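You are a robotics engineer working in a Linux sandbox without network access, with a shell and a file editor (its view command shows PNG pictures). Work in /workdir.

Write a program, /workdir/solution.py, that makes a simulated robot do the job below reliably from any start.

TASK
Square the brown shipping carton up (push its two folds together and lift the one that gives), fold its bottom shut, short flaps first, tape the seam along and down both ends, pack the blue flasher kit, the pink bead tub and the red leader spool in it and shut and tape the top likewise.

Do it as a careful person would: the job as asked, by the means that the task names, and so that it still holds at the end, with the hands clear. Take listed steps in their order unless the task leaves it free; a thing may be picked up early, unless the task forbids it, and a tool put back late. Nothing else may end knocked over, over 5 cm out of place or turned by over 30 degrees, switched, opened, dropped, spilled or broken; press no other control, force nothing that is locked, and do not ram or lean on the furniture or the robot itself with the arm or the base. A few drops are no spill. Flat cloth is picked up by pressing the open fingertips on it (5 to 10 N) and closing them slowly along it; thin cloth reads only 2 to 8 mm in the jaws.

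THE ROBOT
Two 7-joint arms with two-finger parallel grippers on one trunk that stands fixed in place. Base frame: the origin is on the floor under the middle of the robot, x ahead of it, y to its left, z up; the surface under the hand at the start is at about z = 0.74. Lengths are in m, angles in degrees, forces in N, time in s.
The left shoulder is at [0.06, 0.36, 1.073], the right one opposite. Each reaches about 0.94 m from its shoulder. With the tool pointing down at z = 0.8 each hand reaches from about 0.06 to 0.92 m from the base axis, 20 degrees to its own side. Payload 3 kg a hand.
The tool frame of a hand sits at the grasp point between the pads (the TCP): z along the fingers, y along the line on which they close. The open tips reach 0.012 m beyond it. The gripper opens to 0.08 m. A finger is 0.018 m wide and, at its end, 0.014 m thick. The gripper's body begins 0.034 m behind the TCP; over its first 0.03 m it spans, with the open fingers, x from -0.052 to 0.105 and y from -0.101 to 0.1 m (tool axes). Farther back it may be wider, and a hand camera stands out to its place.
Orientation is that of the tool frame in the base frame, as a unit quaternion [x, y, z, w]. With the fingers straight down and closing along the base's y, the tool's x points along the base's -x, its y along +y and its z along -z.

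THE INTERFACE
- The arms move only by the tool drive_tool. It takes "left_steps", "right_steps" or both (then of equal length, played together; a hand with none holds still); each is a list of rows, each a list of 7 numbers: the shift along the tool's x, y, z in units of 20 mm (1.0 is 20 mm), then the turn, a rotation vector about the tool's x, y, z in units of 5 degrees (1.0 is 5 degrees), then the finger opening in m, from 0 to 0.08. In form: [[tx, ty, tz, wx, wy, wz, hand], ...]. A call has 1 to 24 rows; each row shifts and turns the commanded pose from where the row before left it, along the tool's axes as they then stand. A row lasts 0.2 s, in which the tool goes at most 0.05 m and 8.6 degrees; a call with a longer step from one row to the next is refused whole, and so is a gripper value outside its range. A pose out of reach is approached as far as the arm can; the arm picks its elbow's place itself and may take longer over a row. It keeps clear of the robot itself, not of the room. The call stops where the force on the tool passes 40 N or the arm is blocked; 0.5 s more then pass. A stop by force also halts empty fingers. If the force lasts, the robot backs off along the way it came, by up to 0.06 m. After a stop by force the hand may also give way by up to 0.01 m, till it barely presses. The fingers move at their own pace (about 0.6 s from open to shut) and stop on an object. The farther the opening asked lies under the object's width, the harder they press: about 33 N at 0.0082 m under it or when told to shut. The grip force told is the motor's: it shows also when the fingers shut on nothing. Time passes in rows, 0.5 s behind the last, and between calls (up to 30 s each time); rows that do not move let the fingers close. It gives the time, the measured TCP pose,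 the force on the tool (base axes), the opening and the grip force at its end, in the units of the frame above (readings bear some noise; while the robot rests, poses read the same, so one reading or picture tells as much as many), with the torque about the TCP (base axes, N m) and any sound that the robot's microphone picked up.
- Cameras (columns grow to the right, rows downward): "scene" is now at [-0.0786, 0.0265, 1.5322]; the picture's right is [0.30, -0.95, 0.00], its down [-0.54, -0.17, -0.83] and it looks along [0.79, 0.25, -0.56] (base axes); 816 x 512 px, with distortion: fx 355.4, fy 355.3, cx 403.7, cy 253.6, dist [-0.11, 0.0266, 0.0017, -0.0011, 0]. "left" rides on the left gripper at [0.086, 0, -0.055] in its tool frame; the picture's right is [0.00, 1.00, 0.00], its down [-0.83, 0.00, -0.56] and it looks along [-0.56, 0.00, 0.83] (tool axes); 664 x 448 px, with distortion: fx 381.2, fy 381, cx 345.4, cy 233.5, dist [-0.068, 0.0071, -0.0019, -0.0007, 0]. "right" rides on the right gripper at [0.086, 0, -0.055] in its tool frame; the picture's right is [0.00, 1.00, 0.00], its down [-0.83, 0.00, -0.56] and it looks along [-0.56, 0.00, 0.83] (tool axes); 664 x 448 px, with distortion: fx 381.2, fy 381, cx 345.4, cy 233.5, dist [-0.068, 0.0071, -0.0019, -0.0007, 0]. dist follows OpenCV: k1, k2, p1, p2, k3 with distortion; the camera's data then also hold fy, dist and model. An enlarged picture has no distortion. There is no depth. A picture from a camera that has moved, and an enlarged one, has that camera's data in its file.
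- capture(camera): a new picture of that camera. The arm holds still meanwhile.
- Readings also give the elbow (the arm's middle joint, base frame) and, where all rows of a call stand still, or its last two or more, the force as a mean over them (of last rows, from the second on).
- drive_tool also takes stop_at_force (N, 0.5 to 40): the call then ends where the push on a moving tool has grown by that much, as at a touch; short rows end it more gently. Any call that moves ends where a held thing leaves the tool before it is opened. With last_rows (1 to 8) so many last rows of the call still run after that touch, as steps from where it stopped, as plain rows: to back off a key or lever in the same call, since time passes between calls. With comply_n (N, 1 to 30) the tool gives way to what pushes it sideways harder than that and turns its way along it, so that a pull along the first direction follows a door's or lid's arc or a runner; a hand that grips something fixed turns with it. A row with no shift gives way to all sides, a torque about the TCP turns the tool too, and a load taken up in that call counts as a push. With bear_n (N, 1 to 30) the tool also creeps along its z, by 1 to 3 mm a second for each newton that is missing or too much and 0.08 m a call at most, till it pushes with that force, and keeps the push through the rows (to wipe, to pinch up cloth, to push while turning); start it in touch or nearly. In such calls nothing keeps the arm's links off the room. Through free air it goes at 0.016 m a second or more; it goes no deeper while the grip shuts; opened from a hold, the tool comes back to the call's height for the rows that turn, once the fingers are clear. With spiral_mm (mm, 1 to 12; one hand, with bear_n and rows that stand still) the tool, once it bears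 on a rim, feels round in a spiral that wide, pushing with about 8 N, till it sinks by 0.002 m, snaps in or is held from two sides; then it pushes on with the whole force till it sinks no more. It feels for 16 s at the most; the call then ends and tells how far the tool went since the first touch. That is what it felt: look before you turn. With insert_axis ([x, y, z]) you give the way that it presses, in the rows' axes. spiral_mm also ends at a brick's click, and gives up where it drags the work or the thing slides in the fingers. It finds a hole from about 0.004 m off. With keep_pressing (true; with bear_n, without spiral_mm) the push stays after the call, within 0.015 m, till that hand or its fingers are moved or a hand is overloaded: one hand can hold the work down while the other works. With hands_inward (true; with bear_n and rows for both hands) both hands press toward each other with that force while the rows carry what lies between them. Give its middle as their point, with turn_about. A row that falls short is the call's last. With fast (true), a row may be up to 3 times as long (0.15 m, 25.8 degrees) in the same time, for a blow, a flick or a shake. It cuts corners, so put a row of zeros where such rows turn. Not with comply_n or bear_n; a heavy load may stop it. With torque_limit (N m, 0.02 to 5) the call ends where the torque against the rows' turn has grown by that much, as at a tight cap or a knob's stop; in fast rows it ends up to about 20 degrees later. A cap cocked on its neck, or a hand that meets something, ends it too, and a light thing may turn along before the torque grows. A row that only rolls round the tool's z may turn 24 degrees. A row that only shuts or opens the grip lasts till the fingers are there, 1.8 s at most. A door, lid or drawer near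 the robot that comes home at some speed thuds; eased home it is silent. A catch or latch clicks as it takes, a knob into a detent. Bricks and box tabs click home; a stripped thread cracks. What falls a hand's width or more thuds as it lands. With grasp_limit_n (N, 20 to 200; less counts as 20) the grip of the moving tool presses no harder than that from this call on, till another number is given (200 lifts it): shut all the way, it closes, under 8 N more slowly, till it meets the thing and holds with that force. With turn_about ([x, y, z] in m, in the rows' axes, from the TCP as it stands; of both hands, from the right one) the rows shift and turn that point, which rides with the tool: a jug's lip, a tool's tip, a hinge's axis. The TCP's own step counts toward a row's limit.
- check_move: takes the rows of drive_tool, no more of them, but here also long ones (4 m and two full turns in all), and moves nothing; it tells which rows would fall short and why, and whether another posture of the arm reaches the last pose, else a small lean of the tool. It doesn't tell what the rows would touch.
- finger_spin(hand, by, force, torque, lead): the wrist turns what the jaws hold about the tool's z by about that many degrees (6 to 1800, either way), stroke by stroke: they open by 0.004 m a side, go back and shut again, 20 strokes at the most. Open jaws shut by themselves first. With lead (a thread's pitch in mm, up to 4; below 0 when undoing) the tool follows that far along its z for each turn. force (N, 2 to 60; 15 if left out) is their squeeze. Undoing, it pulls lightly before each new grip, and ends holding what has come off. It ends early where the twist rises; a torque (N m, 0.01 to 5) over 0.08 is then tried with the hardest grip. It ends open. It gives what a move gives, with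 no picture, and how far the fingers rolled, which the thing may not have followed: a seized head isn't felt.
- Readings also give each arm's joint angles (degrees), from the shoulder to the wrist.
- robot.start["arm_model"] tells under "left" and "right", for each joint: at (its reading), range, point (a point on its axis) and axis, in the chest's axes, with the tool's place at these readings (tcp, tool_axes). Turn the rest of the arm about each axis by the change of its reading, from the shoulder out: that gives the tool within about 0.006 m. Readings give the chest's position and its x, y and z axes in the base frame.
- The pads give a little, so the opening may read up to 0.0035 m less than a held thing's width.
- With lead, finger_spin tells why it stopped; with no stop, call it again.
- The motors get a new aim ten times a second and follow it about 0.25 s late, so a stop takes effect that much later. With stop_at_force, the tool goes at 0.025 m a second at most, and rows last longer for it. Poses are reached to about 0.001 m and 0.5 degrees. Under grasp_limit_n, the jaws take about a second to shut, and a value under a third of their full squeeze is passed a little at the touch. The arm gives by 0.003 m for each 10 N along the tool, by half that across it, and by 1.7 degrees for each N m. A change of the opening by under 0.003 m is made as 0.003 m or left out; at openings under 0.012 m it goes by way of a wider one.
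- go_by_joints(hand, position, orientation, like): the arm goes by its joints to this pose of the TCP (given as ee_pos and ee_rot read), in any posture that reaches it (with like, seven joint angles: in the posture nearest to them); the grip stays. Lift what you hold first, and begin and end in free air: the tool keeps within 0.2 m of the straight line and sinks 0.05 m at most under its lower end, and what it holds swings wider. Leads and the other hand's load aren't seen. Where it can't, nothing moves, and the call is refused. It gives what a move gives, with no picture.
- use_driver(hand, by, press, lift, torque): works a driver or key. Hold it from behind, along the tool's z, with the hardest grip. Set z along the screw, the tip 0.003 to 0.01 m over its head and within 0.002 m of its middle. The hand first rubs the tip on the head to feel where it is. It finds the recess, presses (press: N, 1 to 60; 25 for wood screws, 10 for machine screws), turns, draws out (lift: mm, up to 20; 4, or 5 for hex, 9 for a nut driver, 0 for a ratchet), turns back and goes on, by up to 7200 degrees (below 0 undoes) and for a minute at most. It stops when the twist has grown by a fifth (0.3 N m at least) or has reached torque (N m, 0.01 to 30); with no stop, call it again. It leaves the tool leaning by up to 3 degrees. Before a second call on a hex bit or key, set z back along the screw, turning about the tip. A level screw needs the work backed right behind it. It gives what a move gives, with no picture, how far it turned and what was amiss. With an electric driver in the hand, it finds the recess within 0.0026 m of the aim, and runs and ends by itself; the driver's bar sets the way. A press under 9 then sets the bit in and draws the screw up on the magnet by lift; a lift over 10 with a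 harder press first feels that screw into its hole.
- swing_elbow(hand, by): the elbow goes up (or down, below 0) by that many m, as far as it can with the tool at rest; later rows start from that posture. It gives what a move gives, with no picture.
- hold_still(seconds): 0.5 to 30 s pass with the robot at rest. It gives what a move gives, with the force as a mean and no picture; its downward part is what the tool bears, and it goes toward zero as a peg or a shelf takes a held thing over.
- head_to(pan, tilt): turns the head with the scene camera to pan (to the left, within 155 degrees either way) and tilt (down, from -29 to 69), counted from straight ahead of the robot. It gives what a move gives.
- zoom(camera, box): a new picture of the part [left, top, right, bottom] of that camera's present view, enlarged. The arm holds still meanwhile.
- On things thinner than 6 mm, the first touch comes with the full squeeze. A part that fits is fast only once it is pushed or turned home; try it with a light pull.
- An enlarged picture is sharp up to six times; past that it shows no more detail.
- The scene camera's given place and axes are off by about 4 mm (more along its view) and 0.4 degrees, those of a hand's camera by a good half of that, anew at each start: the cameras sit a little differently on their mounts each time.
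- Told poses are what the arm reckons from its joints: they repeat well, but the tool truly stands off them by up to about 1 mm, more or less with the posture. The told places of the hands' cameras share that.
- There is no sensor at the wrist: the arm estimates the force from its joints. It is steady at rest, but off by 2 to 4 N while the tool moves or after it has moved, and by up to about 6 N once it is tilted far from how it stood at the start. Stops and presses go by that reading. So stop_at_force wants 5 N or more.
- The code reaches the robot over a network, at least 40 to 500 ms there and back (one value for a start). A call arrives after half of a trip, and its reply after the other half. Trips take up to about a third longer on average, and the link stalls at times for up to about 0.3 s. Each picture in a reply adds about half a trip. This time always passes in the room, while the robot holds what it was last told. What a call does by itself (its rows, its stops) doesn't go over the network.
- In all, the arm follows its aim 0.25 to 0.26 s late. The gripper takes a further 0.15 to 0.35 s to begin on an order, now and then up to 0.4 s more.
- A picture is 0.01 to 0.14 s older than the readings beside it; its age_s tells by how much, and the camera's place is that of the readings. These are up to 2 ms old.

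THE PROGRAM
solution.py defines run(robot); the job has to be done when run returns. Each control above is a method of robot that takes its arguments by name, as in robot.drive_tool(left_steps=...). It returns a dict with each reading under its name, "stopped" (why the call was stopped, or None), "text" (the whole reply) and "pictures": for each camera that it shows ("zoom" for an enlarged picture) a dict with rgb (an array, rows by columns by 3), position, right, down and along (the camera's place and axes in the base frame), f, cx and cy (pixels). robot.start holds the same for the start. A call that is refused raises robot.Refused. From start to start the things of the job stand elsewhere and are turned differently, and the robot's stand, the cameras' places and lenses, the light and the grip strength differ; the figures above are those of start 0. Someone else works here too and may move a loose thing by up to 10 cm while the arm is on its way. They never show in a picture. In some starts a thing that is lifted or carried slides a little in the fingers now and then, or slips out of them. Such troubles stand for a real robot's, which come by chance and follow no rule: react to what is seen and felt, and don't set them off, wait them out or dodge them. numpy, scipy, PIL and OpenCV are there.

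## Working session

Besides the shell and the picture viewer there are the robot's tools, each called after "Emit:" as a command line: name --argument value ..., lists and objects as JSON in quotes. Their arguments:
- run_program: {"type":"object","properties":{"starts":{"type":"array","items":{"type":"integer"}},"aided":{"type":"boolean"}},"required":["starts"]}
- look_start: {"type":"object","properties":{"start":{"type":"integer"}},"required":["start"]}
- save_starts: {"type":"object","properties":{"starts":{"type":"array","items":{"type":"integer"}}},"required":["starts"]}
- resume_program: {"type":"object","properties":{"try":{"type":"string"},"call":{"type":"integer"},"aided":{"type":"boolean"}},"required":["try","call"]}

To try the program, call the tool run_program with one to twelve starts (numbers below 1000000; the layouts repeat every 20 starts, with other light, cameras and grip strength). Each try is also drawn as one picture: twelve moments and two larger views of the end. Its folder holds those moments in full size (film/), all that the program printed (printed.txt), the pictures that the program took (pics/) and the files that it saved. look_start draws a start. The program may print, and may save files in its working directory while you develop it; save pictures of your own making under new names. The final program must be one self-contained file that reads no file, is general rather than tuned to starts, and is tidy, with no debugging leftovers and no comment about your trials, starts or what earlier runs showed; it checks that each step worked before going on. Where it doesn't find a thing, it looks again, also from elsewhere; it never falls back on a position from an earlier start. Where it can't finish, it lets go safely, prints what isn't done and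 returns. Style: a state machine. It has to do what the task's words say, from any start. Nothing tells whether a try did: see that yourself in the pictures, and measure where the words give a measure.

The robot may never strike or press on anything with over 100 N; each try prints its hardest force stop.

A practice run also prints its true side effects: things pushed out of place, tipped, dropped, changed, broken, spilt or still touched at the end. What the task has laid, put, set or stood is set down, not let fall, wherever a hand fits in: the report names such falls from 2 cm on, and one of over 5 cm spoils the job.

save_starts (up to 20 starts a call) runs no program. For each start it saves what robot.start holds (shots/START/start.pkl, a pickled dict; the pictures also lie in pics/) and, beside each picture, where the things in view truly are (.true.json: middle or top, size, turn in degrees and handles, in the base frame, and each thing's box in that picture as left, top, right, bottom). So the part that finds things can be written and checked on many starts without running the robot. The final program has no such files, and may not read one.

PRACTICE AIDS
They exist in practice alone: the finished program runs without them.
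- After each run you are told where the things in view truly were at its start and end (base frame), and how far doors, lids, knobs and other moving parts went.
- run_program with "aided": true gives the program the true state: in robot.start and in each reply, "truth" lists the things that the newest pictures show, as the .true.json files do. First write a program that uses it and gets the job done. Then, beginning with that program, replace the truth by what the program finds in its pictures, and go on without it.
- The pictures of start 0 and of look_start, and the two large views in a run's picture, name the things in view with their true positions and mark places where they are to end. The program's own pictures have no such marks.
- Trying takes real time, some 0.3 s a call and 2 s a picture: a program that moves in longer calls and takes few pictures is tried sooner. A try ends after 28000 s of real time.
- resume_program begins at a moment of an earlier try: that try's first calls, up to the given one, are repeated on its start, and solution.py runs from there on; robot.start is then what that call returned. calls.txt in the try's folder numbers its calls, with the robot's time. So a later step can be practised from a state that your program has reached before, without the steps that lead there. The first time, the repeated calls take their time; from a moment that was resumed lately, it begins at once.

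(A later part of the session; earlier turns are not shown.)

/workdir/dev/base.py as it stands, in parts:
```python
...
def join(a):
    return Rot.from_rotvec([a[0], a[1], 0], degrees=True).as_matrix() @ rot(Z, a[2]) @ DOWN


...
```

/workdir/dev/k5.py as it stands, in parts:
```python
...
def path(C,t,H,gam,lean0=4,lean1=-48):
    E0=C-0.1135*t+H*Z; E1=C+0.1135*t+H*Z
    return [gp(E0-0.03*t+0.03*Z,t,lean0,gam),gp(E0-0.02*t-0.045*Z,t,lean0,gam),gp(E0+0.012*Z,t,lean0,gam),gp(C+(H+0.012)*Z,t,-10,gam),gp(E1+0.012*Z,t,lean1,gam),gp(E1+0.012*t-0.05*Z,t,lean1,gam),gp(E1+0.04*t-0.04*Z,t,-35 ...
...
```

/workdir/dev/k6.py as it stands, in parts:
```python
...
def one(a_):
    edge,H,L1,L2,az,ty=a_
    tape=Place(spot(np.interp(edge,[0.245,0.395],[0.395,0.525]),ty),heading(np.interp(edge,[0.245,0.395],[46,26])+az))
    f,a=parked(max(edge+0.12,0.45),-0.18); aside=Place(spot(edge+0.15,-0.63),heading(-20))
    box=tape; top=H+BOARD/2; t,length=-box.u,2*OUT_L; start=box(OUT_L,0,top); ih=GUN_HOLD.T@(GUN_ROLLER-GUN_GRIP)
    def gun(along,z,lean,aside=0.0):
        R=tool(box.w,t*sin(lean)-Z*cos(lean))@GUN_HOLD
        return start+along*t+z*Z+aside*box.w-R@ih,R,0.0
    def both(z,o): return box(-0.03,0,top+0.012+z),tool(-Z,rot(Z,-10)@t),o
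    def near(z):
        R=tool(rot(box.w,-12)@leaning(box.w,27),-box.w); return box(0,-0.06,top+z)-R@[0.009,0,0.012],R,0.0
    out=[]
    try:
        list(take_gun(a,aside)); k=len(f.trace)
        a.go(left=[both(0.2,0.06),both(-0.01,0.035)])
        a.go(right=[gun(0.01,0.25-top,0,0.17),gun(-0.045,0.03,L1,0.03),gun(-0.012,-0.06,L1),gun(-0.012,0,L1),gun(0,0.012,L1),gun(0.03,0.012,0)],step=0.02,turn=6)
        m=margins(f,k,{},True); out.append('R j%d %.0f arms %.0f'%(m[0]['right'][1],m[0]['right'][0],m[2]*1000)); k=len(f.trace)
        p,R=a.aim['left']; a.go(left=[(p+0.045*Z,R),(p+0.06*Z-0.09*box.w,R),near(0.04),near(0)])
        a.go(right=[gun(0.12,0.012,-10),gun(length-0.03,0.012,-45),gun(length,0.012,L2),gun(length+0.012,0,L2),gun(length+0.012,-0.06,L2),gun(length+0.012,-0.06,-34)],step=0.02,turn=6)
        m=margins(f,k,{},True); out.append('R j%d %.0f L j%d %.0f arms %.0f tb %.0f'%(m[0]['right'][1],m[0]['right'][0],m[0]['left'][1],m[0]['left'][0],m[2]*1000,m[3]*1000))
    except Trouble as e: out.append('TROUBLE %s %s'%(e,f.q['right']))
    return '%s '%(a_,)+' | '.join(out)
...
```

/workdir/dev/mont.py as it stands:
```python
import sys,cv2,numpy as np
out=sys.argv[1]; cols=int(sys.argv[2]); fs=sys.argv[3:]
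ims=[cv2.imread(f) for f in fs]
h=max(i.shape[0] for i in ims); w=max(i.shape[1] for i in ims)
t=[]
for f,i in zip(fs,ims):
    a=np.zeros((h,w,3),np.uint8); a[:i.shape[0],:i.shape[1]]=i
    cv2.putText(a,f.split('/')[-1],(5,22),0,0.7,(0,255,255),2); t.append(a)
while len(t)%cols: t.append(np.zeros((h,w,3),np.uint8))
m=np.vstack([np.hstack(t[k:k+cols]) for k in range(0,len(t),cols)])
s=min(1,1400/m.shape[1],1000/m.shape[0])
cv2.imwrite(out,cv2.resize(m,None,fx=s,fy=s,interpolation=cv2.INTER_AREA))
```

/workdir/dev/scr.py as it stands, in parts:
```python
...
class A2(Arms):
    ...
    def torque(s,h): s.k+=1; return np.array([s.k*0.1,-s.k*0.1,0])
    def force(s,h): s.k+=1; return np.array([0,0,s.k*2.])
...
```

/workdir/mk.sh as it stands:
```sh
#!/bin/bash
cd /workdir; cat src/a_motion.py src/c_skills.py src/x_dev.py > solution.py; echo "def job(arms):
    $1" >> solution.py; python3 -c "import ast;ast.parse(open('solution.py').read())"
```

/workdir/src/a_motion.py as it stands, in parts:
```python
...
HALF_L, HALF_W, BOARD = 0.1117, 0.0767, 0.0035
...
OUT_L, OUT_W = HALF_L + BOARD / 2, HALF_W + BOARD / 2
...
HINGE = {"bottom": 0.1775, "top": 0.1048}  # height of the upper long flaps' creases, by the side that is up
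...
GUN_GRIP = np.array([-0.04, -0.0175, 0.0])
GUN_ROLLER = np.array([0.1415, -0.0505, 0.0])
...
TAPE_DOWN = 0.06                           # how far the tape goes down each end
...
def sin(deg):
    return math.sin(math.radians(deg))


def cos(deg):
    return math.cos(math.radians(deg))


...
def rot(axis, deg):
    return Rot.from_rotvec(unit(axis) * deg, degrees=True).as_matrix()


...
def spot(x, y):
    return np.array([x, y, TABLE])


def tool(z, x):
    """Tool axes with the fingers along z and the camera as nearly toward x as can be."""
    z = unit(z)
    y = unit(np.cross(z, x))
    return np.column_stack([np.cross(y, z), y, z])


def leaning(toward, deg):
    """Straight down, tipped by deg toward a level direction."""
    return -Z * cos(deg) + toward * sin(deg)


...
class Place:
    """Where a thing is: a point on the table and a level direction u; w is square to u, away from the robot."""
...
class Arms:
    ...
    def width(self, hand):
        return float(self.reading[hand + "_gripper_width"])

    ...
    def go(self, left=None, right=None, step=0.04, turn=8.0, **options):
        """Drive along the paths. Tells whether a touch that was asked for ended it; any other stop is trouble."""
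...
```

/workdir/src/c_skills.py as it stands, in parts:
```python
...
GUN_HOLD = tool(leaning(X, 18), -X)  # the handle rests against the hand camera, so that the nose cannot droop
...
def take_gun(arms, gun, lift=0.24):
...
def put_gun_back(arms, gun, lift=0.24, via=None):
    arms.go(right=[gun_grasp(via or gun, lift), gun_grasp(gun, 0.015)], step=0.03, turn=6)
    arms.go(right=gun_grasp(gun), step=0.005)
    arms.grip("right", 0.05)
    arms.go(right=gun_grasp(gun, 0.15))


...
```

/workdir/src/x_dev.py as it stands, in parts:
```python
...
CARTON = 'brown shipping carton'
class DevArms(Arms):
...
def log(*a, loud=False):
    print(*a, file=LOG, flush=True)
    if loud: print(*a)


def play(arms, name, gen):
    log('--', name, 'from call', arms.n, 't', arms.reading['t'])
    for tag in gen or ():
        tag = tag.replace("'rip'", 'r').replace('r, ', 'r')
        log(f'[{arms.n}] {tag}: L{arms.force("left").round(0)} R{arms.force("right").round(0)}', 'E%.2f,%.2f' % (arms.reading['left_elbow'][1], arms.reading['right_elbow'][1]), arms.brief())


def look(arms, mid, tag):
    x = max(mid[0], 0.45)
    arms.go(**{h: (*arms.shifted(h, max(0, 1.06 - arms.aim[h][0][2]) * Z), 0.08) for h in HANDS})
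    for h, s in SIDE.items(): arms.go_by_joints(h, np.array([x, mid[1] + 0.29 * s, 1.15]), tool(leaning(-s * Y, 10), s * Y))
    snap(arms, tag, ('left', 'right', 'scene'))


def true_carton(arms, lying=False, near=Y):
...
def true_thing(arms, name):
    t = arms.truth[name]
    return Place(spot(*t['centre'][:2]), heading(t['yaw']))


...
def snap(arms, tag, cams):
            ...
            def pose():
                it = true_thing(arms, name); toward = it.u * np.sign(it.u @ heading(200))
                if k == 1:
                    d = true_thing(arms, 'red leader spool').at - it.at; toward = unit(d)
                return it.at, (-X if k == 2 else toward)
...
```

```bash
cd /workdir; cat >> dev/k6.py <<'E'
E
python3 - <<'E'
import re
s=open('/workdir/dev/k6.py').read()
s=s.replace("    except Trouble as e:","        if VERB: print(np.array([t['right'][0] for t in f.trace[-60::4]]))\n    except Trouble as e:").replace("def one","VERB=0\ndef one")
open('/workdir/dev/k6.py','w').write(s)
E
python3 - <<'E'
import sys; sys.path.insert(0,'/workdir/dev')
import k6
k6.VERB=1
print(k6.ARM['right'].rng.T)
print(k6.one((.395,.1775,6,-62,0,-0.12)))
print(k6.one((.245,.1048,6,-62,0,-0.12)))
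E
```

```text
[[-164.  -99. -164.    6. -164.  -33. -209.]
 [ 164.   99.  164.  174.  164.  179.  119.]]
[[  4.  48.   9.  57.  61. 100.  77.]
 [  5.  44.   9.  72.  61.  95.  68.]
 [  5.  40.   9.  73.  62.  96.  71.]
 [  2.  26.   9.  92.  63.  94.  60.]
 [  2.  26.   9.  92.  63.  94.  60.]
 [  2.  26.   9.  92.  63.  94.  60.]
 [  2.  26.   9.  92.  63.  94.  60.]
 [  2.  26.   9.  92.  63.  94.  60.]
 [  0.  16.   8. 105.  64.  93.  51.]
 [ -2.   4.   7. 121.  65.  93.  41.]
 [ -4.  -7.   5. 137.  67.  93.  22.]
 [ -6. -18.   2. 151.  67.  95.   5.]
 [ -9. -27.  -4. 164.  64.  97. -15.]
 [-11. -24.  -9. 171.  59.  96. -33.]
 [ -8. -17.  -5. 166.  62.  92. -24.]]
(0.395, 0.1775, 6, -62, 0, -0.12) R j4 32 arms 35 | R j4 3 L j4 49 arms 7 tb 206
[[ -7.  39.  34.  89.  44.  93.  63.]
 [ -7.  39.  33.  97.  43.  87.  57.]
 [ -8.  34.  35.  99.  46.  89.  59.]
 [-15.  22.  36. 113.  50.  91.  48.]
 [-15.  22.  36. 113.  50.  91.  48.]
 [-15.  22.  36. 113.  50.  91.  48.]
 [-15.  22.  36. 113.  50.  91.  48.]
 [-15.  22.  36. 113.  50.  91.  48.]
 [-20.  13.  36. 123.  52.  93.  39.]
 [-24.   1.  34. 134.  54.  98.  27.]
 [-28.  -8.  30. 146.  53. 102.   5.]
 [-31. -14.  24. 156.  49. 106. -16.]
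 [-36. -14.  16. 163.  40. 106. -39.]
 [-40.  -4.  12. 165.  31.  98. -54.]
 [-37.  -0.  15. 163.  36.  93. -42.]]
(0.245, 0.1048, 6, -62, 0, -0.12) R j4 12 arms 21 | R j4 9 L j7 16 arms 7 tb 134
```

```bash
cd /workdir; cat > src/y_exp.py <<'E'


def true_gun_in(arms, box, top):
    g = arms.truth[G]; c = np.array(g['centre']); hnd = np.array(g['handles'][0])
    p, R = arms.pose('right'); A = R @ GUN_HOLD.T
    d = A.T @ (c - hnd)
    return 'gunmid%s piv%.0f yaw%.0f' % ((1000 * (A.T @ (c - p) + GUN_GRIP)).round(0), math.degrees(math.atan2(-d[2], d[0])), math.degrees(math.atan2(d[1], d[0])) - 10.7)


def tape_exp(arms, box, hinge, path1, path2):
    top = hinge + BOARD / 2
    t, length = -box.u, 2 * OUT_L
    start = box(OUT_L, 0, top)
    in_hand = GUN_HOLD.T @ (GUN_ROLLER - GUN_GRIP)

    def gun(along, z, lean, aside=0.0):
        R = tool(box.w, t * sin(lean) - Z * cos(lean)) @ GUN_HOLD
        return start + along * t + z * Z + aside * box.w - R @ in_hand, R, 0.0

    def roller():
        p, R = arms.pose("right")
        return np.array([t, box.w, Z]) @ (p + R @ in_hand - start)

    def on_both_flaps(z, opening):
        return box(-0.03, 0, top + 0.012 + z), tool(-Z, rot(Z, -10) @ t), opening

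    def on_near_flap(z):
        R = tool(rot(box.w, -12) @ leaning(box.w, 27), -box.w)
        return box(0, -0.06, top + z) - R @ [0.009, 0, 0.012], R, 0.0

    def run(path):
        for a in path:
            if a == 'snap':
                snap(arms, 'mid', ('right', 'scene')); continue
            arms.sounds.clear()
            arms.go(right=gun(a[0] / 1000, a[1] / 1000, *a[2:]), step=0.005, turn=4)
            log(arms.n, a, (roller() * 1000).round(1), 'F', (np.array([t, box.w, Z]) @ arms.force('right')).round(0), 'T%.2f' % (arms.torque('right') @ box.w), 'w%.1f' % (arms.width('right') * 1000),
                true_gun_in(arms, box, top), ''.join(s[0] for s in arms.sounds), arms.truth[CARTON]['centre'][:2])

    if path1:
        arms.go(left=[on_both_flaps(0.2, 0.06), on_both_flaps(0.06, 0.06)])
        arms.go(left=on_both_flaps(0.02, 0.06), step=0.008)
        arms.go(left=[on_both_flaps(0.008, 0.035), on_both_flaps(-0.012, 0.035)], step=0.003)
        arms.go(right=[gun(0.01, 0.25 - top, 0, 0.17), gun(-0.045, 0.03, 6, 0.03), gun(-0.035, -TAPE_DOWN, 6)], step=0.03, turn=6)
        snap(arms, 'start', ('right', 'scene'))
        log('calls', arms.n)
        run(path1)
        p, R = arms.aim["left"]
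        arms.go(left=[(p + 0.045 * Z, R), (p + 0.06 * Z - 0.09 * box.w, R), on_near_flap(0.04), on_near_flap(0.008)])
        arms.go(left=on_near_flap(-0.006), step=0.003)
    log('calls', arms.n)
    run(path2)
    arms.go(right=gun(length + 0.045, -0.04, -35), step=0.01)
    arms.go(on_near_flap(0.14), gun(length + 0.03, 0.05, -20, 0.05), step=0.03, turn=6)


def exp1(arms, aside):
    look(arms, spot(0.45, -0.11), 'x'); b = true_carton(arms); log(b)
    play(arms, 'gun', take_gun(arms, true_thing(arms, G)))
    L = round(2000 * OUT_L)
    p1 = [(-18, -60, 6), (-15, -60, 6), (-13, -60, 6), (-11, -60, 6), (-9, -60, 6), (-7, -60, 6), (-5, -60, 6)] + [(-5, z, 6) for z in (-50, -40, -30, -20, -10, -4)] + [(-8, 3, 6), (-6, 9, 6), (0, 12, 6), (9, 10, 4), (20, 8, 2), (30, 8, 0)]
    p2 = [(a, 8, np.interp(a, [30, 120, 197], [0, -10, -45]).round()) for a in range(45, 200, 15)] + [(L - 15, 6, -55), (L - 5, 5, -62), (L + 1, 5, -62), (L + 6, 3, -62), (L + 8, -2, -62)] + [(L + 8, z, -62) for z in (-10, -20, -30, -40, -50, -60)] + [(L + 8, -60, a) for a in (-54, -50, -46, -42, -38)]
    tape_exp(arms, b, HINGE['bottom'], p1, p2)
    put_gun_back(arms, aside)
    look(arms, spot(0.45, -0.11), 'taped')
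E
sed -i 's#src/x_dev.py >#src/x_dev.py src/y_exp.py >#' mk.sh; grep -h "^edge" runs/061_start*/log.txt; ./mk.sh 'exp1(arms, Place(spot(0.395,-0.562),heading(-20)))'
```

```text
edge 0.295 lane 0.09371547469621228 home Place(at=array([ 0.54 , -0.391,  0.74 ]), u=array([0.9848, 0.1736, 0.    ]), skew=90.0)
edge 0.245 lane 0.19201885646454894 home Place(at=array([ 0.491, -0.3  ,  0.74 ]), u=array([0.9511, 0.309 , 0.    ]), skew=90.0)
edge 0.395 lane 0.06701885646454894 home Place(at=array([ 0.584, -0.41 ,  0.74 ]), u=array([0.9994, 0.0349, 0.    ]), skew=90.0)
edge 0.345 lane 0.08800000000000001 home Place(at=array([ 0.576, -0.41 ,  0.74 ]), u=array([0.9205, 0.3907, 0.    ]), skew=90.0)
```

Emit:
resume_program --try "061_start17" --call 137 --aided true

```text
start 17: the program ran to its end; ended at 333 s after 57 calls; force stops 1, the hardest at 42 N; side effects: order box front bottom is still touched; tape gun is still touched; picture: runs/062_start17/film.png
truly, at the start (base frame, m): brown shipping carton middle [0.396, 0.057, 0.742], turned -85.0 degrees; blue flasher kit middle [0.603, 0.257, 0.755], turned 66.0 degrees; brown shipping carton inside top [0.351, 0.053, 0.818], turned -85.0 degrees; pink bead tub middle [0.501, 0.282, 0.757], turned -123.0 degrees; red leader spool middle [0.378, 0.29, 0.756], turned -84.0 degrees; brown shipping carton back top flap middle [0.498, -0.084, 0.751], turned to 0.0 degrees (shut 90.0, open 0.0); brown shipping carton front top flap middle [0.484, 0.065, 0.742], turned to 0.0 degrees (shut 90.0, open 0.0); brown shipping carton back wall middle [0.41, -0.093, 0.751], turned to 178.0 degrees (shut 90.0, open 0.0); brown shipping carton left top flap middle [0.477, 0.1, 0.748], turned to 0.0 degrees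 (shut 90.0, open 0.0); brown shipping carton left wall middle [0.393, 0.092, 0.748], turned to 2.0 degrees (shut 90.0, open 0.0); brown shipping carton back bottom flap middle [0.321, -0.101, 0.751], turned to 0.0 degrees (shut 90.0, open 0.0); carton leaflet middle [0.833, -0.017, 0.873], turned -74.0 degrees; red tape gun middle [0.491, -0.3, 0.769], turned 18.0 degrees; brown shipping carton front bottom flap middle [0.307, 0.048, 0.742], turned to 0.0 degrees (shut 90.0, open 0.0); brown shipping carton left bottom flap middle [0.308, 0.084, 0.748], turned to 0.0 degrees (shut 90.0, open 0.0)
truly, at the end (base frame, m): brown shipping carton middle [0.35, -0.067, 0.866], turned -137.0 degrees; blue flasher kit middle [0.603, 0.257, 0.755], turned 66.0 degrees; pink bead tub middle [0.501, 0.282, 0.757], turned -123.0 degrees; red leader spool middle [0.378, 0.29, 0.756], turned -84.0 degrees; brown shipping carton front bottom flap middle [0.377, -0.095, 0.917], turned to 90.3 degrees (shut 90.0, open 0.0); red tape gun middle [0.241, -0.28, 1.031], turned 47.0 degrees; brown shipping carton left bottom flap middle [0.457, -0.072, 0.913], turned to 90.0 degrees (shut 90.0, open 0.0); brown shipping carton right bottom flap middle [0.349, -0.173, 0.913], turned to 90.0 degrees (shut 90.0, open 0.0); brown shipping carton back bottom flap middle [0.43, -0.151, 0.917], turned to 90.3 degrees (shut 90.0, open 0.0); brown shipping carton left wall middle [0.485, -0.046, 0.866], turned to 89.9 degrees (shut 90.0, open 0.0); brown shipping carton right wall middle [0.322, -0.2, 0.866], turned to 89.9 degrees (shut 90.0, open 0.0); brown shipping carton back wall middle [0.456, -0.179, 0.866], turned to 90.1 degrees (shut 90.0, open 0.0); brown shipping carton front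 top flap middle [0.35, -0.067, 0.778], turned to 0.2 degrees (shut 90.0, open 0.0); brown shipping carton left top flap middle [0.484, -0.046, 0.782], turned to 0.3 degrees (shut 90.0, open 0.0); brown shipping carton right top flap middle [0.322, -0.2, 0.782], turned to -0.0 degrees (shut 90.0, open 0.0)
truly, parts that move: brown shipping carton back top flap turns from 90 (shut) to 0 (open) degrees: 0 at the start, 0 to 2.8 on the way, 2.7 at the end; brown shipping carton front top flap turns from 90 (shut) to 0 (open) degrees: 0 at the start, -0.3 to 1.9 on the way, 0.2 at the end; brown shipping carton back wall turns from 90 (shut) to 0 (open) degrees: 178 at the start, 45 to 178 on the way, 90.1 at the end; brown shipping carton left top flap turns from 90 (shut) to 0 (open) degrees: 0 at the start, 0 to 0.4 on the way, 0.3 at the end; brown shipping carton left wall turns from 90 (shut) to 0 (open) degrees: 2 at the start, 2 to 135 on the way, 89.9 at the end; brown shipping carton back bottom flap turns from 90 (shut) to 0 (open) degrees: 0 at the start, -0.2 to 90.3 on the way, 90.3 at the end; brown shipping carton front bottom flap turns from 90 (shut) to 0 (open) degrees: 0 at the start, 0 to 90.3 on the way, 90.3 at the end; brown shipping carton left bottom flap turns from 90 (shut) to 0 (open) degrees: 0 at the start, 0 to 108.9 on the way, 90 at the end
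TROUBLE stopped in row 2 (right hand): the force on the tool passed its limit at 42 N (the readings are from after the stop); the commanded pose is now the measured one 56 [27.0, 6.2, 33.6, 145.0, 42.7, 0.8, -27.0] [-35.2, -20.6, 4.2, 163.5, 32.1, 116.4, -46.2] C[0.35, -0.067, 0.866] y-137 t90 bbf=90 fbf=90 lbf=90 lw=90 rbf=90
```

```bash
cd /workdir; cat runs/062*/log.txt | cut -c1-170
```

```text
[6] look x C[0.348, -0.067, 0.866] y-137 t90 bbf=51 fbf=52 lbf=87 lw=90 rbf=87 gun[0.396, -0.562, 0.769] kit[0.603, 0.257, 0.755] tub[0.501, 0.282, 0.757] spool[0.378, 0.
Place(at=array([ 0.4   , -0.1235,  0.74  ]), u=array([0.7312, 0.6822, 0.    ]), skew=89.6)
-- gun from call 6 t 245.6
[7] hover: L[-1. -1.  0.] R[ 1. -1. -0.] E0.38,-0.37 C[0.348, -0.067, 0.866] y-137 t90 bbf=51 fbf=52 lbf=87 lw=90 rbf=87
[11] lifted: L[ 0. -2.  1.] R[-0. -1. -3.] E0.38,-0.26 C[0.348, -0.067, 0.866] y-137 t90 bbf=51 fbf=52 lbf=87 lw=90 rbf=87
[18] look start C[0.348, -0.068, 0.866] y-137 t90 bbf=90 btf=3 fbf=90 lbf=90 lw=90 rbf=90 gun[0.558, 0.021, 0.993] kit[0.603, 0.257, 0.755] tub[0.501, 0.282, 0.757] spool
calls 18
19 (-18, -60, 6) [-19.    1.6 -59.8] F [ 3.  3. -6.] T-0.01 w22.0 gunmid[ 1. -0. -1.] piv1 yaw-0  [0.348, -0.068]
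20 (-15, -60, 6) [-16.1   1.3 -60.4] F [ 2.  3. -6.] T-0.10 w22.0 gunmid[ 1. -0. -0.] piv0 yaw-0  [0.348, -0.068]
21 (-13, -60, 6) [-14.    1.9 -60.2] F [ 2.  2. -6.] T0.03 w22.0 gunmid[ 2. -0.  0.] piv0 yaw-0  [0.348, -0.068]
22 (-11, -60, 6) [-12.2   1.7 -60.8] F [ 1.  2. -5.] T0.04 w22.0 gunmid[ 1. -0. -0.] piv0 yaw-0  [0.348, -0.068]
23 (-9, -60, 6) [-12.    1.5 -60.7] F [-1.  2. -4.] T0.08 w22.0 gunmid[ 1. -0.  1.] piv0 yaw0  [0.348, -0.068]
24 (-7, -60, 6) [-11.9   1.3 -61.3] F [-3.  2. -6.] T0.34 w22.0 gunmid[ 2. -0.  0.] piv0 yaw-1  [0.348, -0.068]
25 (-5, -60, 6) [-11.6   2.2 -61.1] F [-5.  3. -4.] T0.45 w22.0 gunmid[ 1. -0. -0.] piv0 yaw-0  [0.348, -0.068]
26 (-5, -50, 6) [-10.6   1.7 -51.4] F [-3.  4. -6.] T0.54 w22.0 gunmid[ 2. -0. -0.] piv0 yaw-0  [0.348, -0.068]
27 (-5, -40, 6) [-10.4   1.8 -41.4] F [-2.  3. -4.] T0.49 w22.0 gunmid[1. 0. 0.] piv0 yaw0  [0.348, -0.068]
28 (-5, -30, 6) [-10.3   1.6 -31.2] F [-3.  3. -7.] T0.47 w22.0 gunmid[ 1. -0. -0.] piv0 yaw0  [0.348, -0.068]
29 (-5, -20, 6) [-10.4   2.  -21.6] F [-2.  1. -3.] T0.45 w22.0 gunmid[ 1.  1. -0.] piv0 yaw0  [0.348, -0.068]
30 (-5, -10, 6) [-10.    1.2 -10.4] F [-1.  2. -3.] T0.52 w22.0 gunmid[ 1.  0. -0.] piv1 yaw-0  [0.348, -0.068]
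31 (-5, -4, 6) [-10.4   1.2  -5.3] F [ 0.  2. -4.] T0.53 w22.0 gunmid[ 1. -0. -1.] piv0 yaw0  [0.348, -0.068]
32 (-8, 3, 6) [-9.7  0.4  3.1] F [ 2.  4. -5.] T-0.01 w22.0 gunmid[ 2. -0.  0.] piv0 yaw-0  [0.348, -0.068]
33 (-6, 9, 6) [-7.9  1.3  9.2] F [ 0.  4. -4.] T-0.20 w22.0 gunmid[ 2. -1.  0.] piv0 yaw-0  [0.348, -0.068]
34 (0, 12, 6) [-1.9  1.4 11.4] F [ 1.  1. -3.] T-0.09 w22.0 gunmid[ 1. -0.  0.] piv0 yaw-0  [0.348, -0.068]
35 (9, 10, 4) [ 8.   2.1 12.6] F [0. 2. 4.] T-0.32 w22.0 gunmid[ 1. -0. -1.] piv0 yaw-0 r [0.348, -0.068]
36 (20, 8, 2) [18.7  1.8 12.6] F [-0.  1.  9.] T-0.49 w22.0 gunmid[ 1. -1.  0.] piv0 yaw-1  [0.348, -0.068]
37 (30, 8, 0) [28.4  1.4 12.3] F [-2.  0. 11.] T-0.28 w22.0 gunmid[ 1. -0. -1.] piv1 yaw-0 r [0.348, -0.068]
calls 39
40 (45, 8, np.float64(-2.0)) [43.4  2.4 12.6] F [-1.  2. 12.] T-0.22 w22.0 gunmid[ 2. -0. -0.] piv0 yaw-0 r [0.348, -0.068]
41 (60, 8, np.float64(-3.0)) [57.   2.2 12.4] F [-1.  4. 11.] T-0.28 w22.0 gunmid[2. 0. 0.] piv-0 yaw-0  [0.349, -0.068]
42 (75, 8, np.float64(-5.0)) [71.   1.4 12.6] F [-0.  3. 14.] T-0.06 w22.0 gunmid[ 1. -1.  1.] piv-0 yaw-1 r [0.349, -0.068]
43 (90, 8, np.float64(-7.0)) [86.9  1.9 12.3] F [-0.  3. 12.] T-0.05 w22.0 gunmid[ 1. -0.  0.] piv-0 yaw0 r [0.349, -0.068]
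44 (105, 8, np.float64(-8.0)) [100.9   2.   12.5] F [ 0.  3. 11.] T0.14 w22.0 gunmid[ 1. -1. -0.] piv0 yaw-1 r [0.349, -0.068]
45 (120, 8, np.float64(-10.0)) [115.5   1.6  12.5] F [-0.  1. 13.] T0.28 w22.0 gunmid[ 1.  0. -0.] piv0 yaw-0 r [0.348, -0.068]
46 (135, 8, np.float64(-17.0)) [129.9   1.9  12.2] F [-1.  5. 10.] T0.39 w22.0 gunmid[ 1.  0. -1.] piv0 yaw0  [0.349, -0.068]
47 (150, 8, np.float64(-24.0)) [143.8   1.4  11.9] F [1. 3. 6.] T0.47 w22.0 gunmid[ 1. -0.  0.] piv0 yaw0 r [0.349, -0.068]
48 (165, 8, np.float64(-30.0)) [160.    1.5  11.4] F [1. 3. 6.] T0.53 w22.0 gunmid[1. 0. 0.] piv-0 yaw0 r [0.349, -0.068]
49 (180, 8, np.float64(-37.0)) [176.1   1.4  11.1] F [3. 2. 3.] T0.55 w22.0 gunmid[ 1.  1. -0.] piv0 yaw0 r [0.349, -0.068]
50 (195, 8, np.float64(-44.0)) [191.6   1.8  10.7] F [4. 2. 4.] T0.28 w22.0 gunmid[ 0.  0. -0.] piv0 yaw0 r [0.349, -0.068]
51 (212, 6, -55) [207.8   0.8  10.3] F [3. 4. 2.] T0.55 w22.0 gunmid[ 0. -0. -0.] piv-0 yaw0 r [0.349, -0.068]
52 (222, 5, -62) [217.9  -0.7  10.6] F [-9. 16. 15.] T0.10 w22.0 gunmid[ 1.  0. -1.] piv1 yaw0  [0.348, -0.068]
53 (228, 5, -62) [222.2  -1.4  10.2] F [-11.  16.   8.] T0.35 w22.0 gunmid[ 0.  0. -0.] piv1 yaw0  [0.348, -0.068]
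54 (233, 3, -62) [228.1  -2.5   9.2] F [-8. 17. 10.] T0.44 w22.0 gunmid[1. 1. 0.] piv1 yaw0  [0.348, -0.068]
55 (235, -2, -62) [233.4  -2.3   4.6] F [ 3. 18. 18.] T0.16 w22.0 gunmid[ 1.  1. -0.] piv1 yaw0  [0.349, -0.068]
  stop 56 stopped in row 2 (right hand): the force on the tool passed its limit at 42 N (the readings are from after the stop); the commanded pose is now the measured one
TROUBLE stopped in row 2 (right hand): the force on the tool passed its limit at 42 N (the readings are from after the stop); the commanded pose is now the measured one 5
```

```bash
cd /workdir; ls runs/062_start17/film runs/062_start17/pics | tr '\n' ' '; tail -3 runs/062_start17/log.txt | cut -c150-420; cd runs/062_start17; python3 ../../dev/mont.py /tmp/a.png 2 $(ls film/*.png | tail -3) $(ls pics/*scene*.png | tail -1)
```

```text
runs/062_start17/film: 00_0s.png 01_20s.png 02_44s.png 03_61s.png 04_89s.png 05_106s.png 06_138s.png 07_165s.png 08_207s.png 09_244s.png 10_304s.png 11_333s.png  runs/062_start17/pics: 168_zoom.json 168_zoom.png 173_left.json 173_left.png 174_right.json 174_right.png 175_zoom.json 175_zoom.png 188_right.json 188_right.png 189_zoom.json 189_zoom.png 231_scene.json 231_scene.png 
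 now the measured one [] [-1.2  1.9  5.5] [ 1.4 -8.9  0.4] [ 0.3649 -0.078   0.935 ] [ 0.2105 -0.3131  1.0339]
ow the measured one 56 [27.0, 6.2, 33.6, 145.0, 42.7, 0.8, -27.0] [-35.2, -20.6, 4.2, 163.5, 32.1, 116.4, -46.2] C[0.35, -0.067, 0.866] y-137 t90 bbf=90 fbf=90 lbf=90 lw=90 rbf=90
```

View /tmp/a.png

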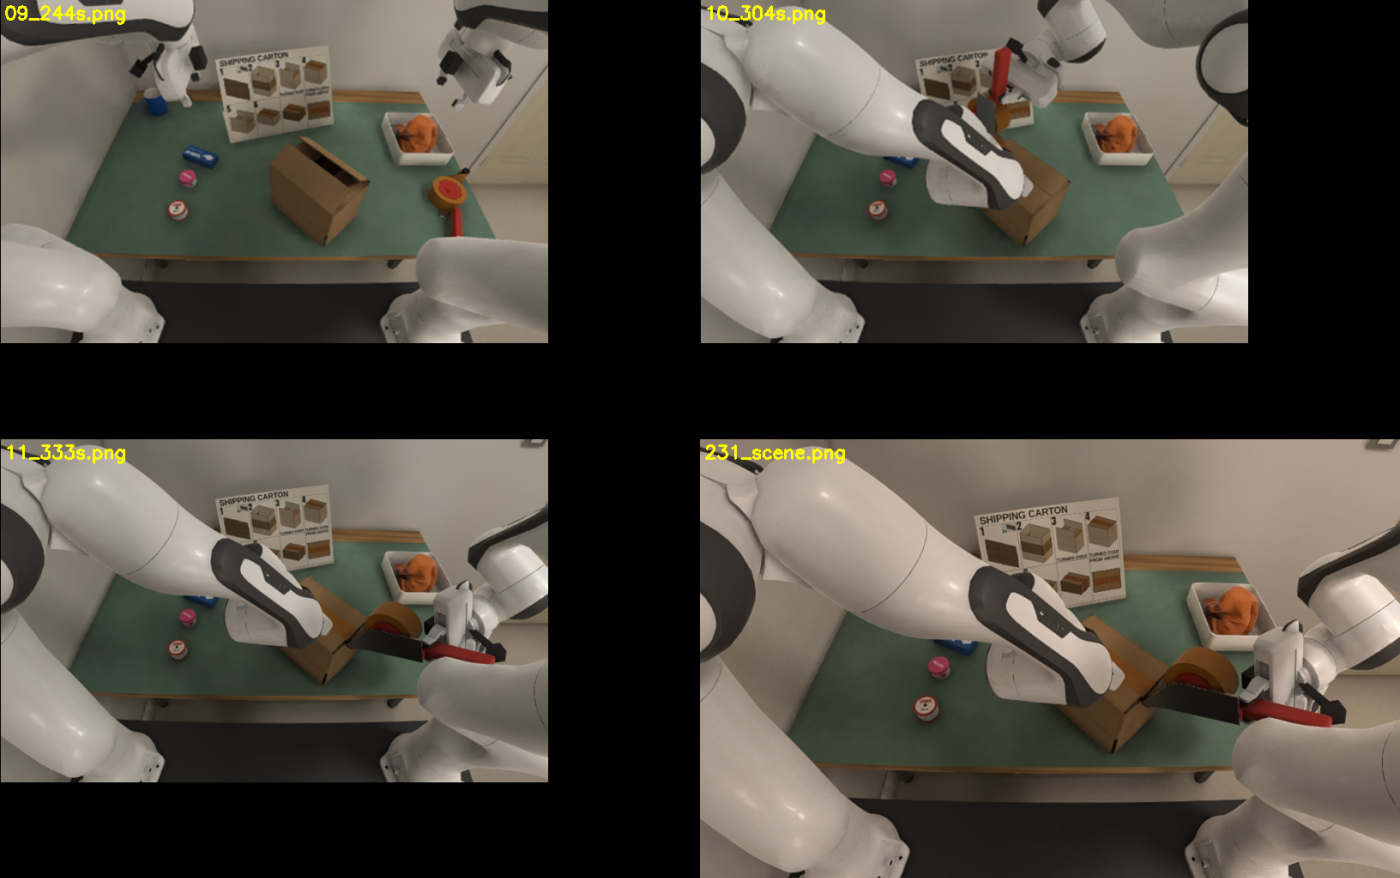

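```bash
cd /workdir; sed -n '153,158p' runs/062_start17/calls.txt; python3 - <<'E'
p='src/y_exp.py'; s=open(p).read()
s=s.replace("    if path1:\n","    if path1 == 'only':\n        snap(arms, 'start', ('right', 'scene')); run(path2); return\n    if path1:\n")
s+='''

def exp2(arms):
    b = Place(spot(0.4, -0.1235), np.array([0.7312, 0.6822, 0.]))
    p = []
    for d in (-5, -2, 1):
        p += [(-20, -60, 6), (d, -60, 6), (d, -4, 6), (-20, -4, 6)]
    tape_exp(arms, b, HINGE['bottom'], 'only', p)
'''
open(p,'w').write(s)
E
./mk.sh 'exp2(arms)'
```

```text
153 274.5 s drive_tool
154 274.6 s capture
155 274.9 s zoom
156 276.5 s drive_tool
157 277.4 s drive_tool
158 278.2 s drive_tool
```

Emit:
resume_program --try "062_start17" --call 153 --aided true

```text
start 17: the program ran to its end; ended at 301 s after 14 calls; force stops 0; side effects: order box back bottom is still touched; order box front bottom is still touched; tape gun is still touched; picture: runs/063_start17/film.png
truly, at the start (base frame, m): brown shipping carton middle [0.396, 0.057, 0.742], turned -85.0 degrees; blue flasher kit middle [0.603, 0.257, 0.755], turned 66.0 degrees; brown shipping carton inside top [0.351, 0.053, 0.818], turned -85.0 degrees; pink bead tub middle [0.501, 0.282, 0.757], turned -123.0 degrees; red leader spool middle [0.378, 0.29, 0.756], turned -84.0 degrees; brown shipping carton back top flap middle [0.498, -0.084, 0.751], turned to 0.0 degrees (shut 90.0, open 0.0); brown shipping carton front top flap middle [0.484, 0.065, 0.742], turned to 0.0 degrees (shut 90.0, open 0.0); brown shipping carton back wall middle [0.41, -0.093, 0.751], turned to 178.0 degrees (shut 90.0, open 0.0); brown shipping carton left top flap middle [0.477, 0.1, 0.748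], turned to 0.0 degrees (shut 90.0, open 0.0); brown shipping carton left wall middle [0.393, 0.092, 0.748], turned to 2.0 degrees (shut 90.0, open 0.0); brown shipping carton back bottom flap middle [0.321, -0.101, 0.751], turned to 0.0 degrees (shut 90.0, open 0.0); carton leaflet middle [0.833, -0.017, 0.873], turned -74.0 degrees; red tape gun middle [0.491, -0.3, 0.769], turned 18.0 degrees; brown shipping carton front bottom flap middle [0.307, 0.048, 0.742], turned to 0.0 degrees (shut 90.0, open 0.0); brown shipping carton left bottom flap middle [0.308, 0.084, 0.748], turned to 0.0 degrees (shut 90.0, open 0.0)
truly, at the end (base frame, m): brown shipping carton middle [0.348, -0.068, 0.866], turned -137.0 degrees; blue flasher kit middle [0.603, 0.257, 0.755], turned 66.0 degrees; brown shipping carton inside top [0.401, -0.125, 0.911], turned -137.0 degrees; pink bead tub middle [0.501, 0.282, 0.757], turned -123.0 degrees; red leader spool middle [0.378, 0.29, 0.756], turned -84.0 degrees; brown shipping carton right bottom flap middle [0.346, -0.175, 0.913], turned to 90.0 degrees (shut 90.0, open 0.0); brown shipping carton back bottom flap middle [0.427, -0.153, 0.917], turned to 90.3 degrees (shut 90.0, open 0.0); brown shipping carton front bottom flap middle [0.374, -0.096, 0.917], turned to 90.3 degrees (shut 90.0, open 0.0); red tape gun middle [0.544, 0.011, 1.047], turned -135.0 degrees; brown shipping carton back wall middle [0.453, -0.181, 0.866], turned to 90.0 degrees (shut 90.0, open 0.0); brown shipping carton right wall middle [0.319, -0.201, 0.866], turned to 90.0 degrees (shut 90.0, open 0.0); brown shipping carton left bottom flap middle [0.455, -0.075, 0.913], turned to 90.0 degrees (shut 90.0, open 0.0); brown shipping carton left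 wall middle [0.483, -0.049, 0.866], turned to 90.0 degrees (shut 90.0, open 0.0); brown shipping carton right top flap middle [0.318, -0.201, 0.781], turned to -0.0 degrees (shut 90.0, open 0.0); brown shipping carton front top flap middle [0.348, -0.068, 0.778], turned to -0.2 degrees (shut 90.0, open 0.0); brown shipping carton left top flap middle [0.483, -0.049, 0.782], turned to 0.3 degrees (shut 90.0, open 0.0)
truly, parts that move: brown shipping carton back top flap turns from 90 (shut) to 0 (open) degrees: 0 at the start, 0 to 2.8 on the way, 2.7 at the end; brown shipping carton front top flap turns from 90 (shut) to 0 (open) degrees: 0 at the start, -0.2 to 0.9 on the way, -0.2 at the end; brown shipping carton back wall turns from 90 (shut) to 0 (open) degrees: 178 at the start, 90 to 178 on the way, 90 at the end; brown shipping carton left top flap turns from 90 (shut) to 0 (open) degrees: 0 at the start, 0 to 0.3 on the way, 0.3 at the end; brown shipping carton left wall turns from 90 (shut) to 0 (open) degrees: 2 at the start, 2 to 90 on the way, 90 at the end; brown shipping carton back bottom flap turns from 90 (shut) to 0 (open) degrees: 0 at the start, 0 to 90.3 on the way, 90.3 at the end; brown shipping carton front bottom flap turns from 90 (shut) to 0 (open) degrees: 0 at the start, 0 to 90.3 on the way, 90.3 at the end; brown shipping carton left bottom flap turns from 90 (shut) to 0 (open) degrees: 0 at the start, 0 to 90 on the way, 90 at the end
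```

```bash
cd /workdir; cat runs/063*/log.txt | cut -c1-170
```

```text
[2] look start C[0.348, -0.068, 0.866] y-137 t90 bbf=90 fbf=90 lbf=90 lw=90 rbf=90 gun[0.558, 0.021, 0.993] kit[0.603, 0.257, 0.755] tub[0.501, 0.282, 0.757] spool[0.378,
3 (-20, -60, 6) [-18.8   0.2 -59.3] F [ 3.  3. -5.] T-0.03 w22.0 gunmid[ 1. -1.  0.] piv0 yaw-0  [0.348, -0.068]
4 (-5, -60, 6) [-10.1   0.9 -60.3] F [-2.  4. -4.] T0.72 w22.0 gunmid[ 1. -0.  0.] piv0 yaw0  [0.348, -0.068]
5 (-5, -4, 6) [-8.9  0.4 -4.8] F [-2.  3. -6.] T0.58 w22.0 gunmid[1. 1. 0.] piv0 yaw1 r [0.349, -0.068]
6 (-20, -4, 6) [-18.8  -0.1  -4. ] F [ 2.  4. -6.] T-0.09 w22.0 gunmid[ 2. -0.  0.] piv0 yaw-0  [0.349, -0.068]
7 (-20, -60, 6) [-18.9  -0.5 -59.4] F [ 2.  3. -5.] T-0.08 w22.0 gunmid[ 2.  0. -0.] piv0 yaw-0 s [0.349, -0.068]
8 (-2, -60, 6) [ -7.4  -0.1 -60.2] F [-4.  2. -3.] T0.68 w22.4 gunmid[ 1.  1. -0.] piv0 yaw2  [0.349, -0.068]
9 (-2, -4, 6) [-6.2 -0.3 -4.9] F [-3.  4. -5.] T0.65 w22.4 gunmid[1. 1. 0.] piv-0 yaw1 rr [0.349, -0.068]
10 (-20, -4, 6) [-19.   -0.4  -3.6] F [ 2.  2. -4.] T-0.02 w22.0 gunmid[ 2. -0.  0.] piv0 yaw-0  [0.349, -0.068]
11 (-20, -60, 6) [-19.1   0.1 -59.9] F [ 1.  3. -5.] T0.01 w22.0 gunmid[ 3. -1.  0.] piv0 yaw-0 s [0.349, -0.068]
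12 (1, -60, 6) [ -4.9  -0.2 -60.4] F [-3.  2. -4.] T0.65 w22.4 gunmid[2. 2. 1.] piv-1 yaw2  [0.348, -0.068]
13 (1, -4, 6) [-3.3  0.7 -4.5] F [-4.  3. -4.] T0.66 w22.8 gunmid[1. 2. 0.] piv-0 yaw2 rr [0.348, -0.068]
14 (-20, -4, 6) [-18.8  -0.4  -4. ] F [ 2.  2. -5.] T-0.14 w22.0 gunmid[ 4. -0.  0.] piv0 yaw-0  [0.348, -0.068]
```

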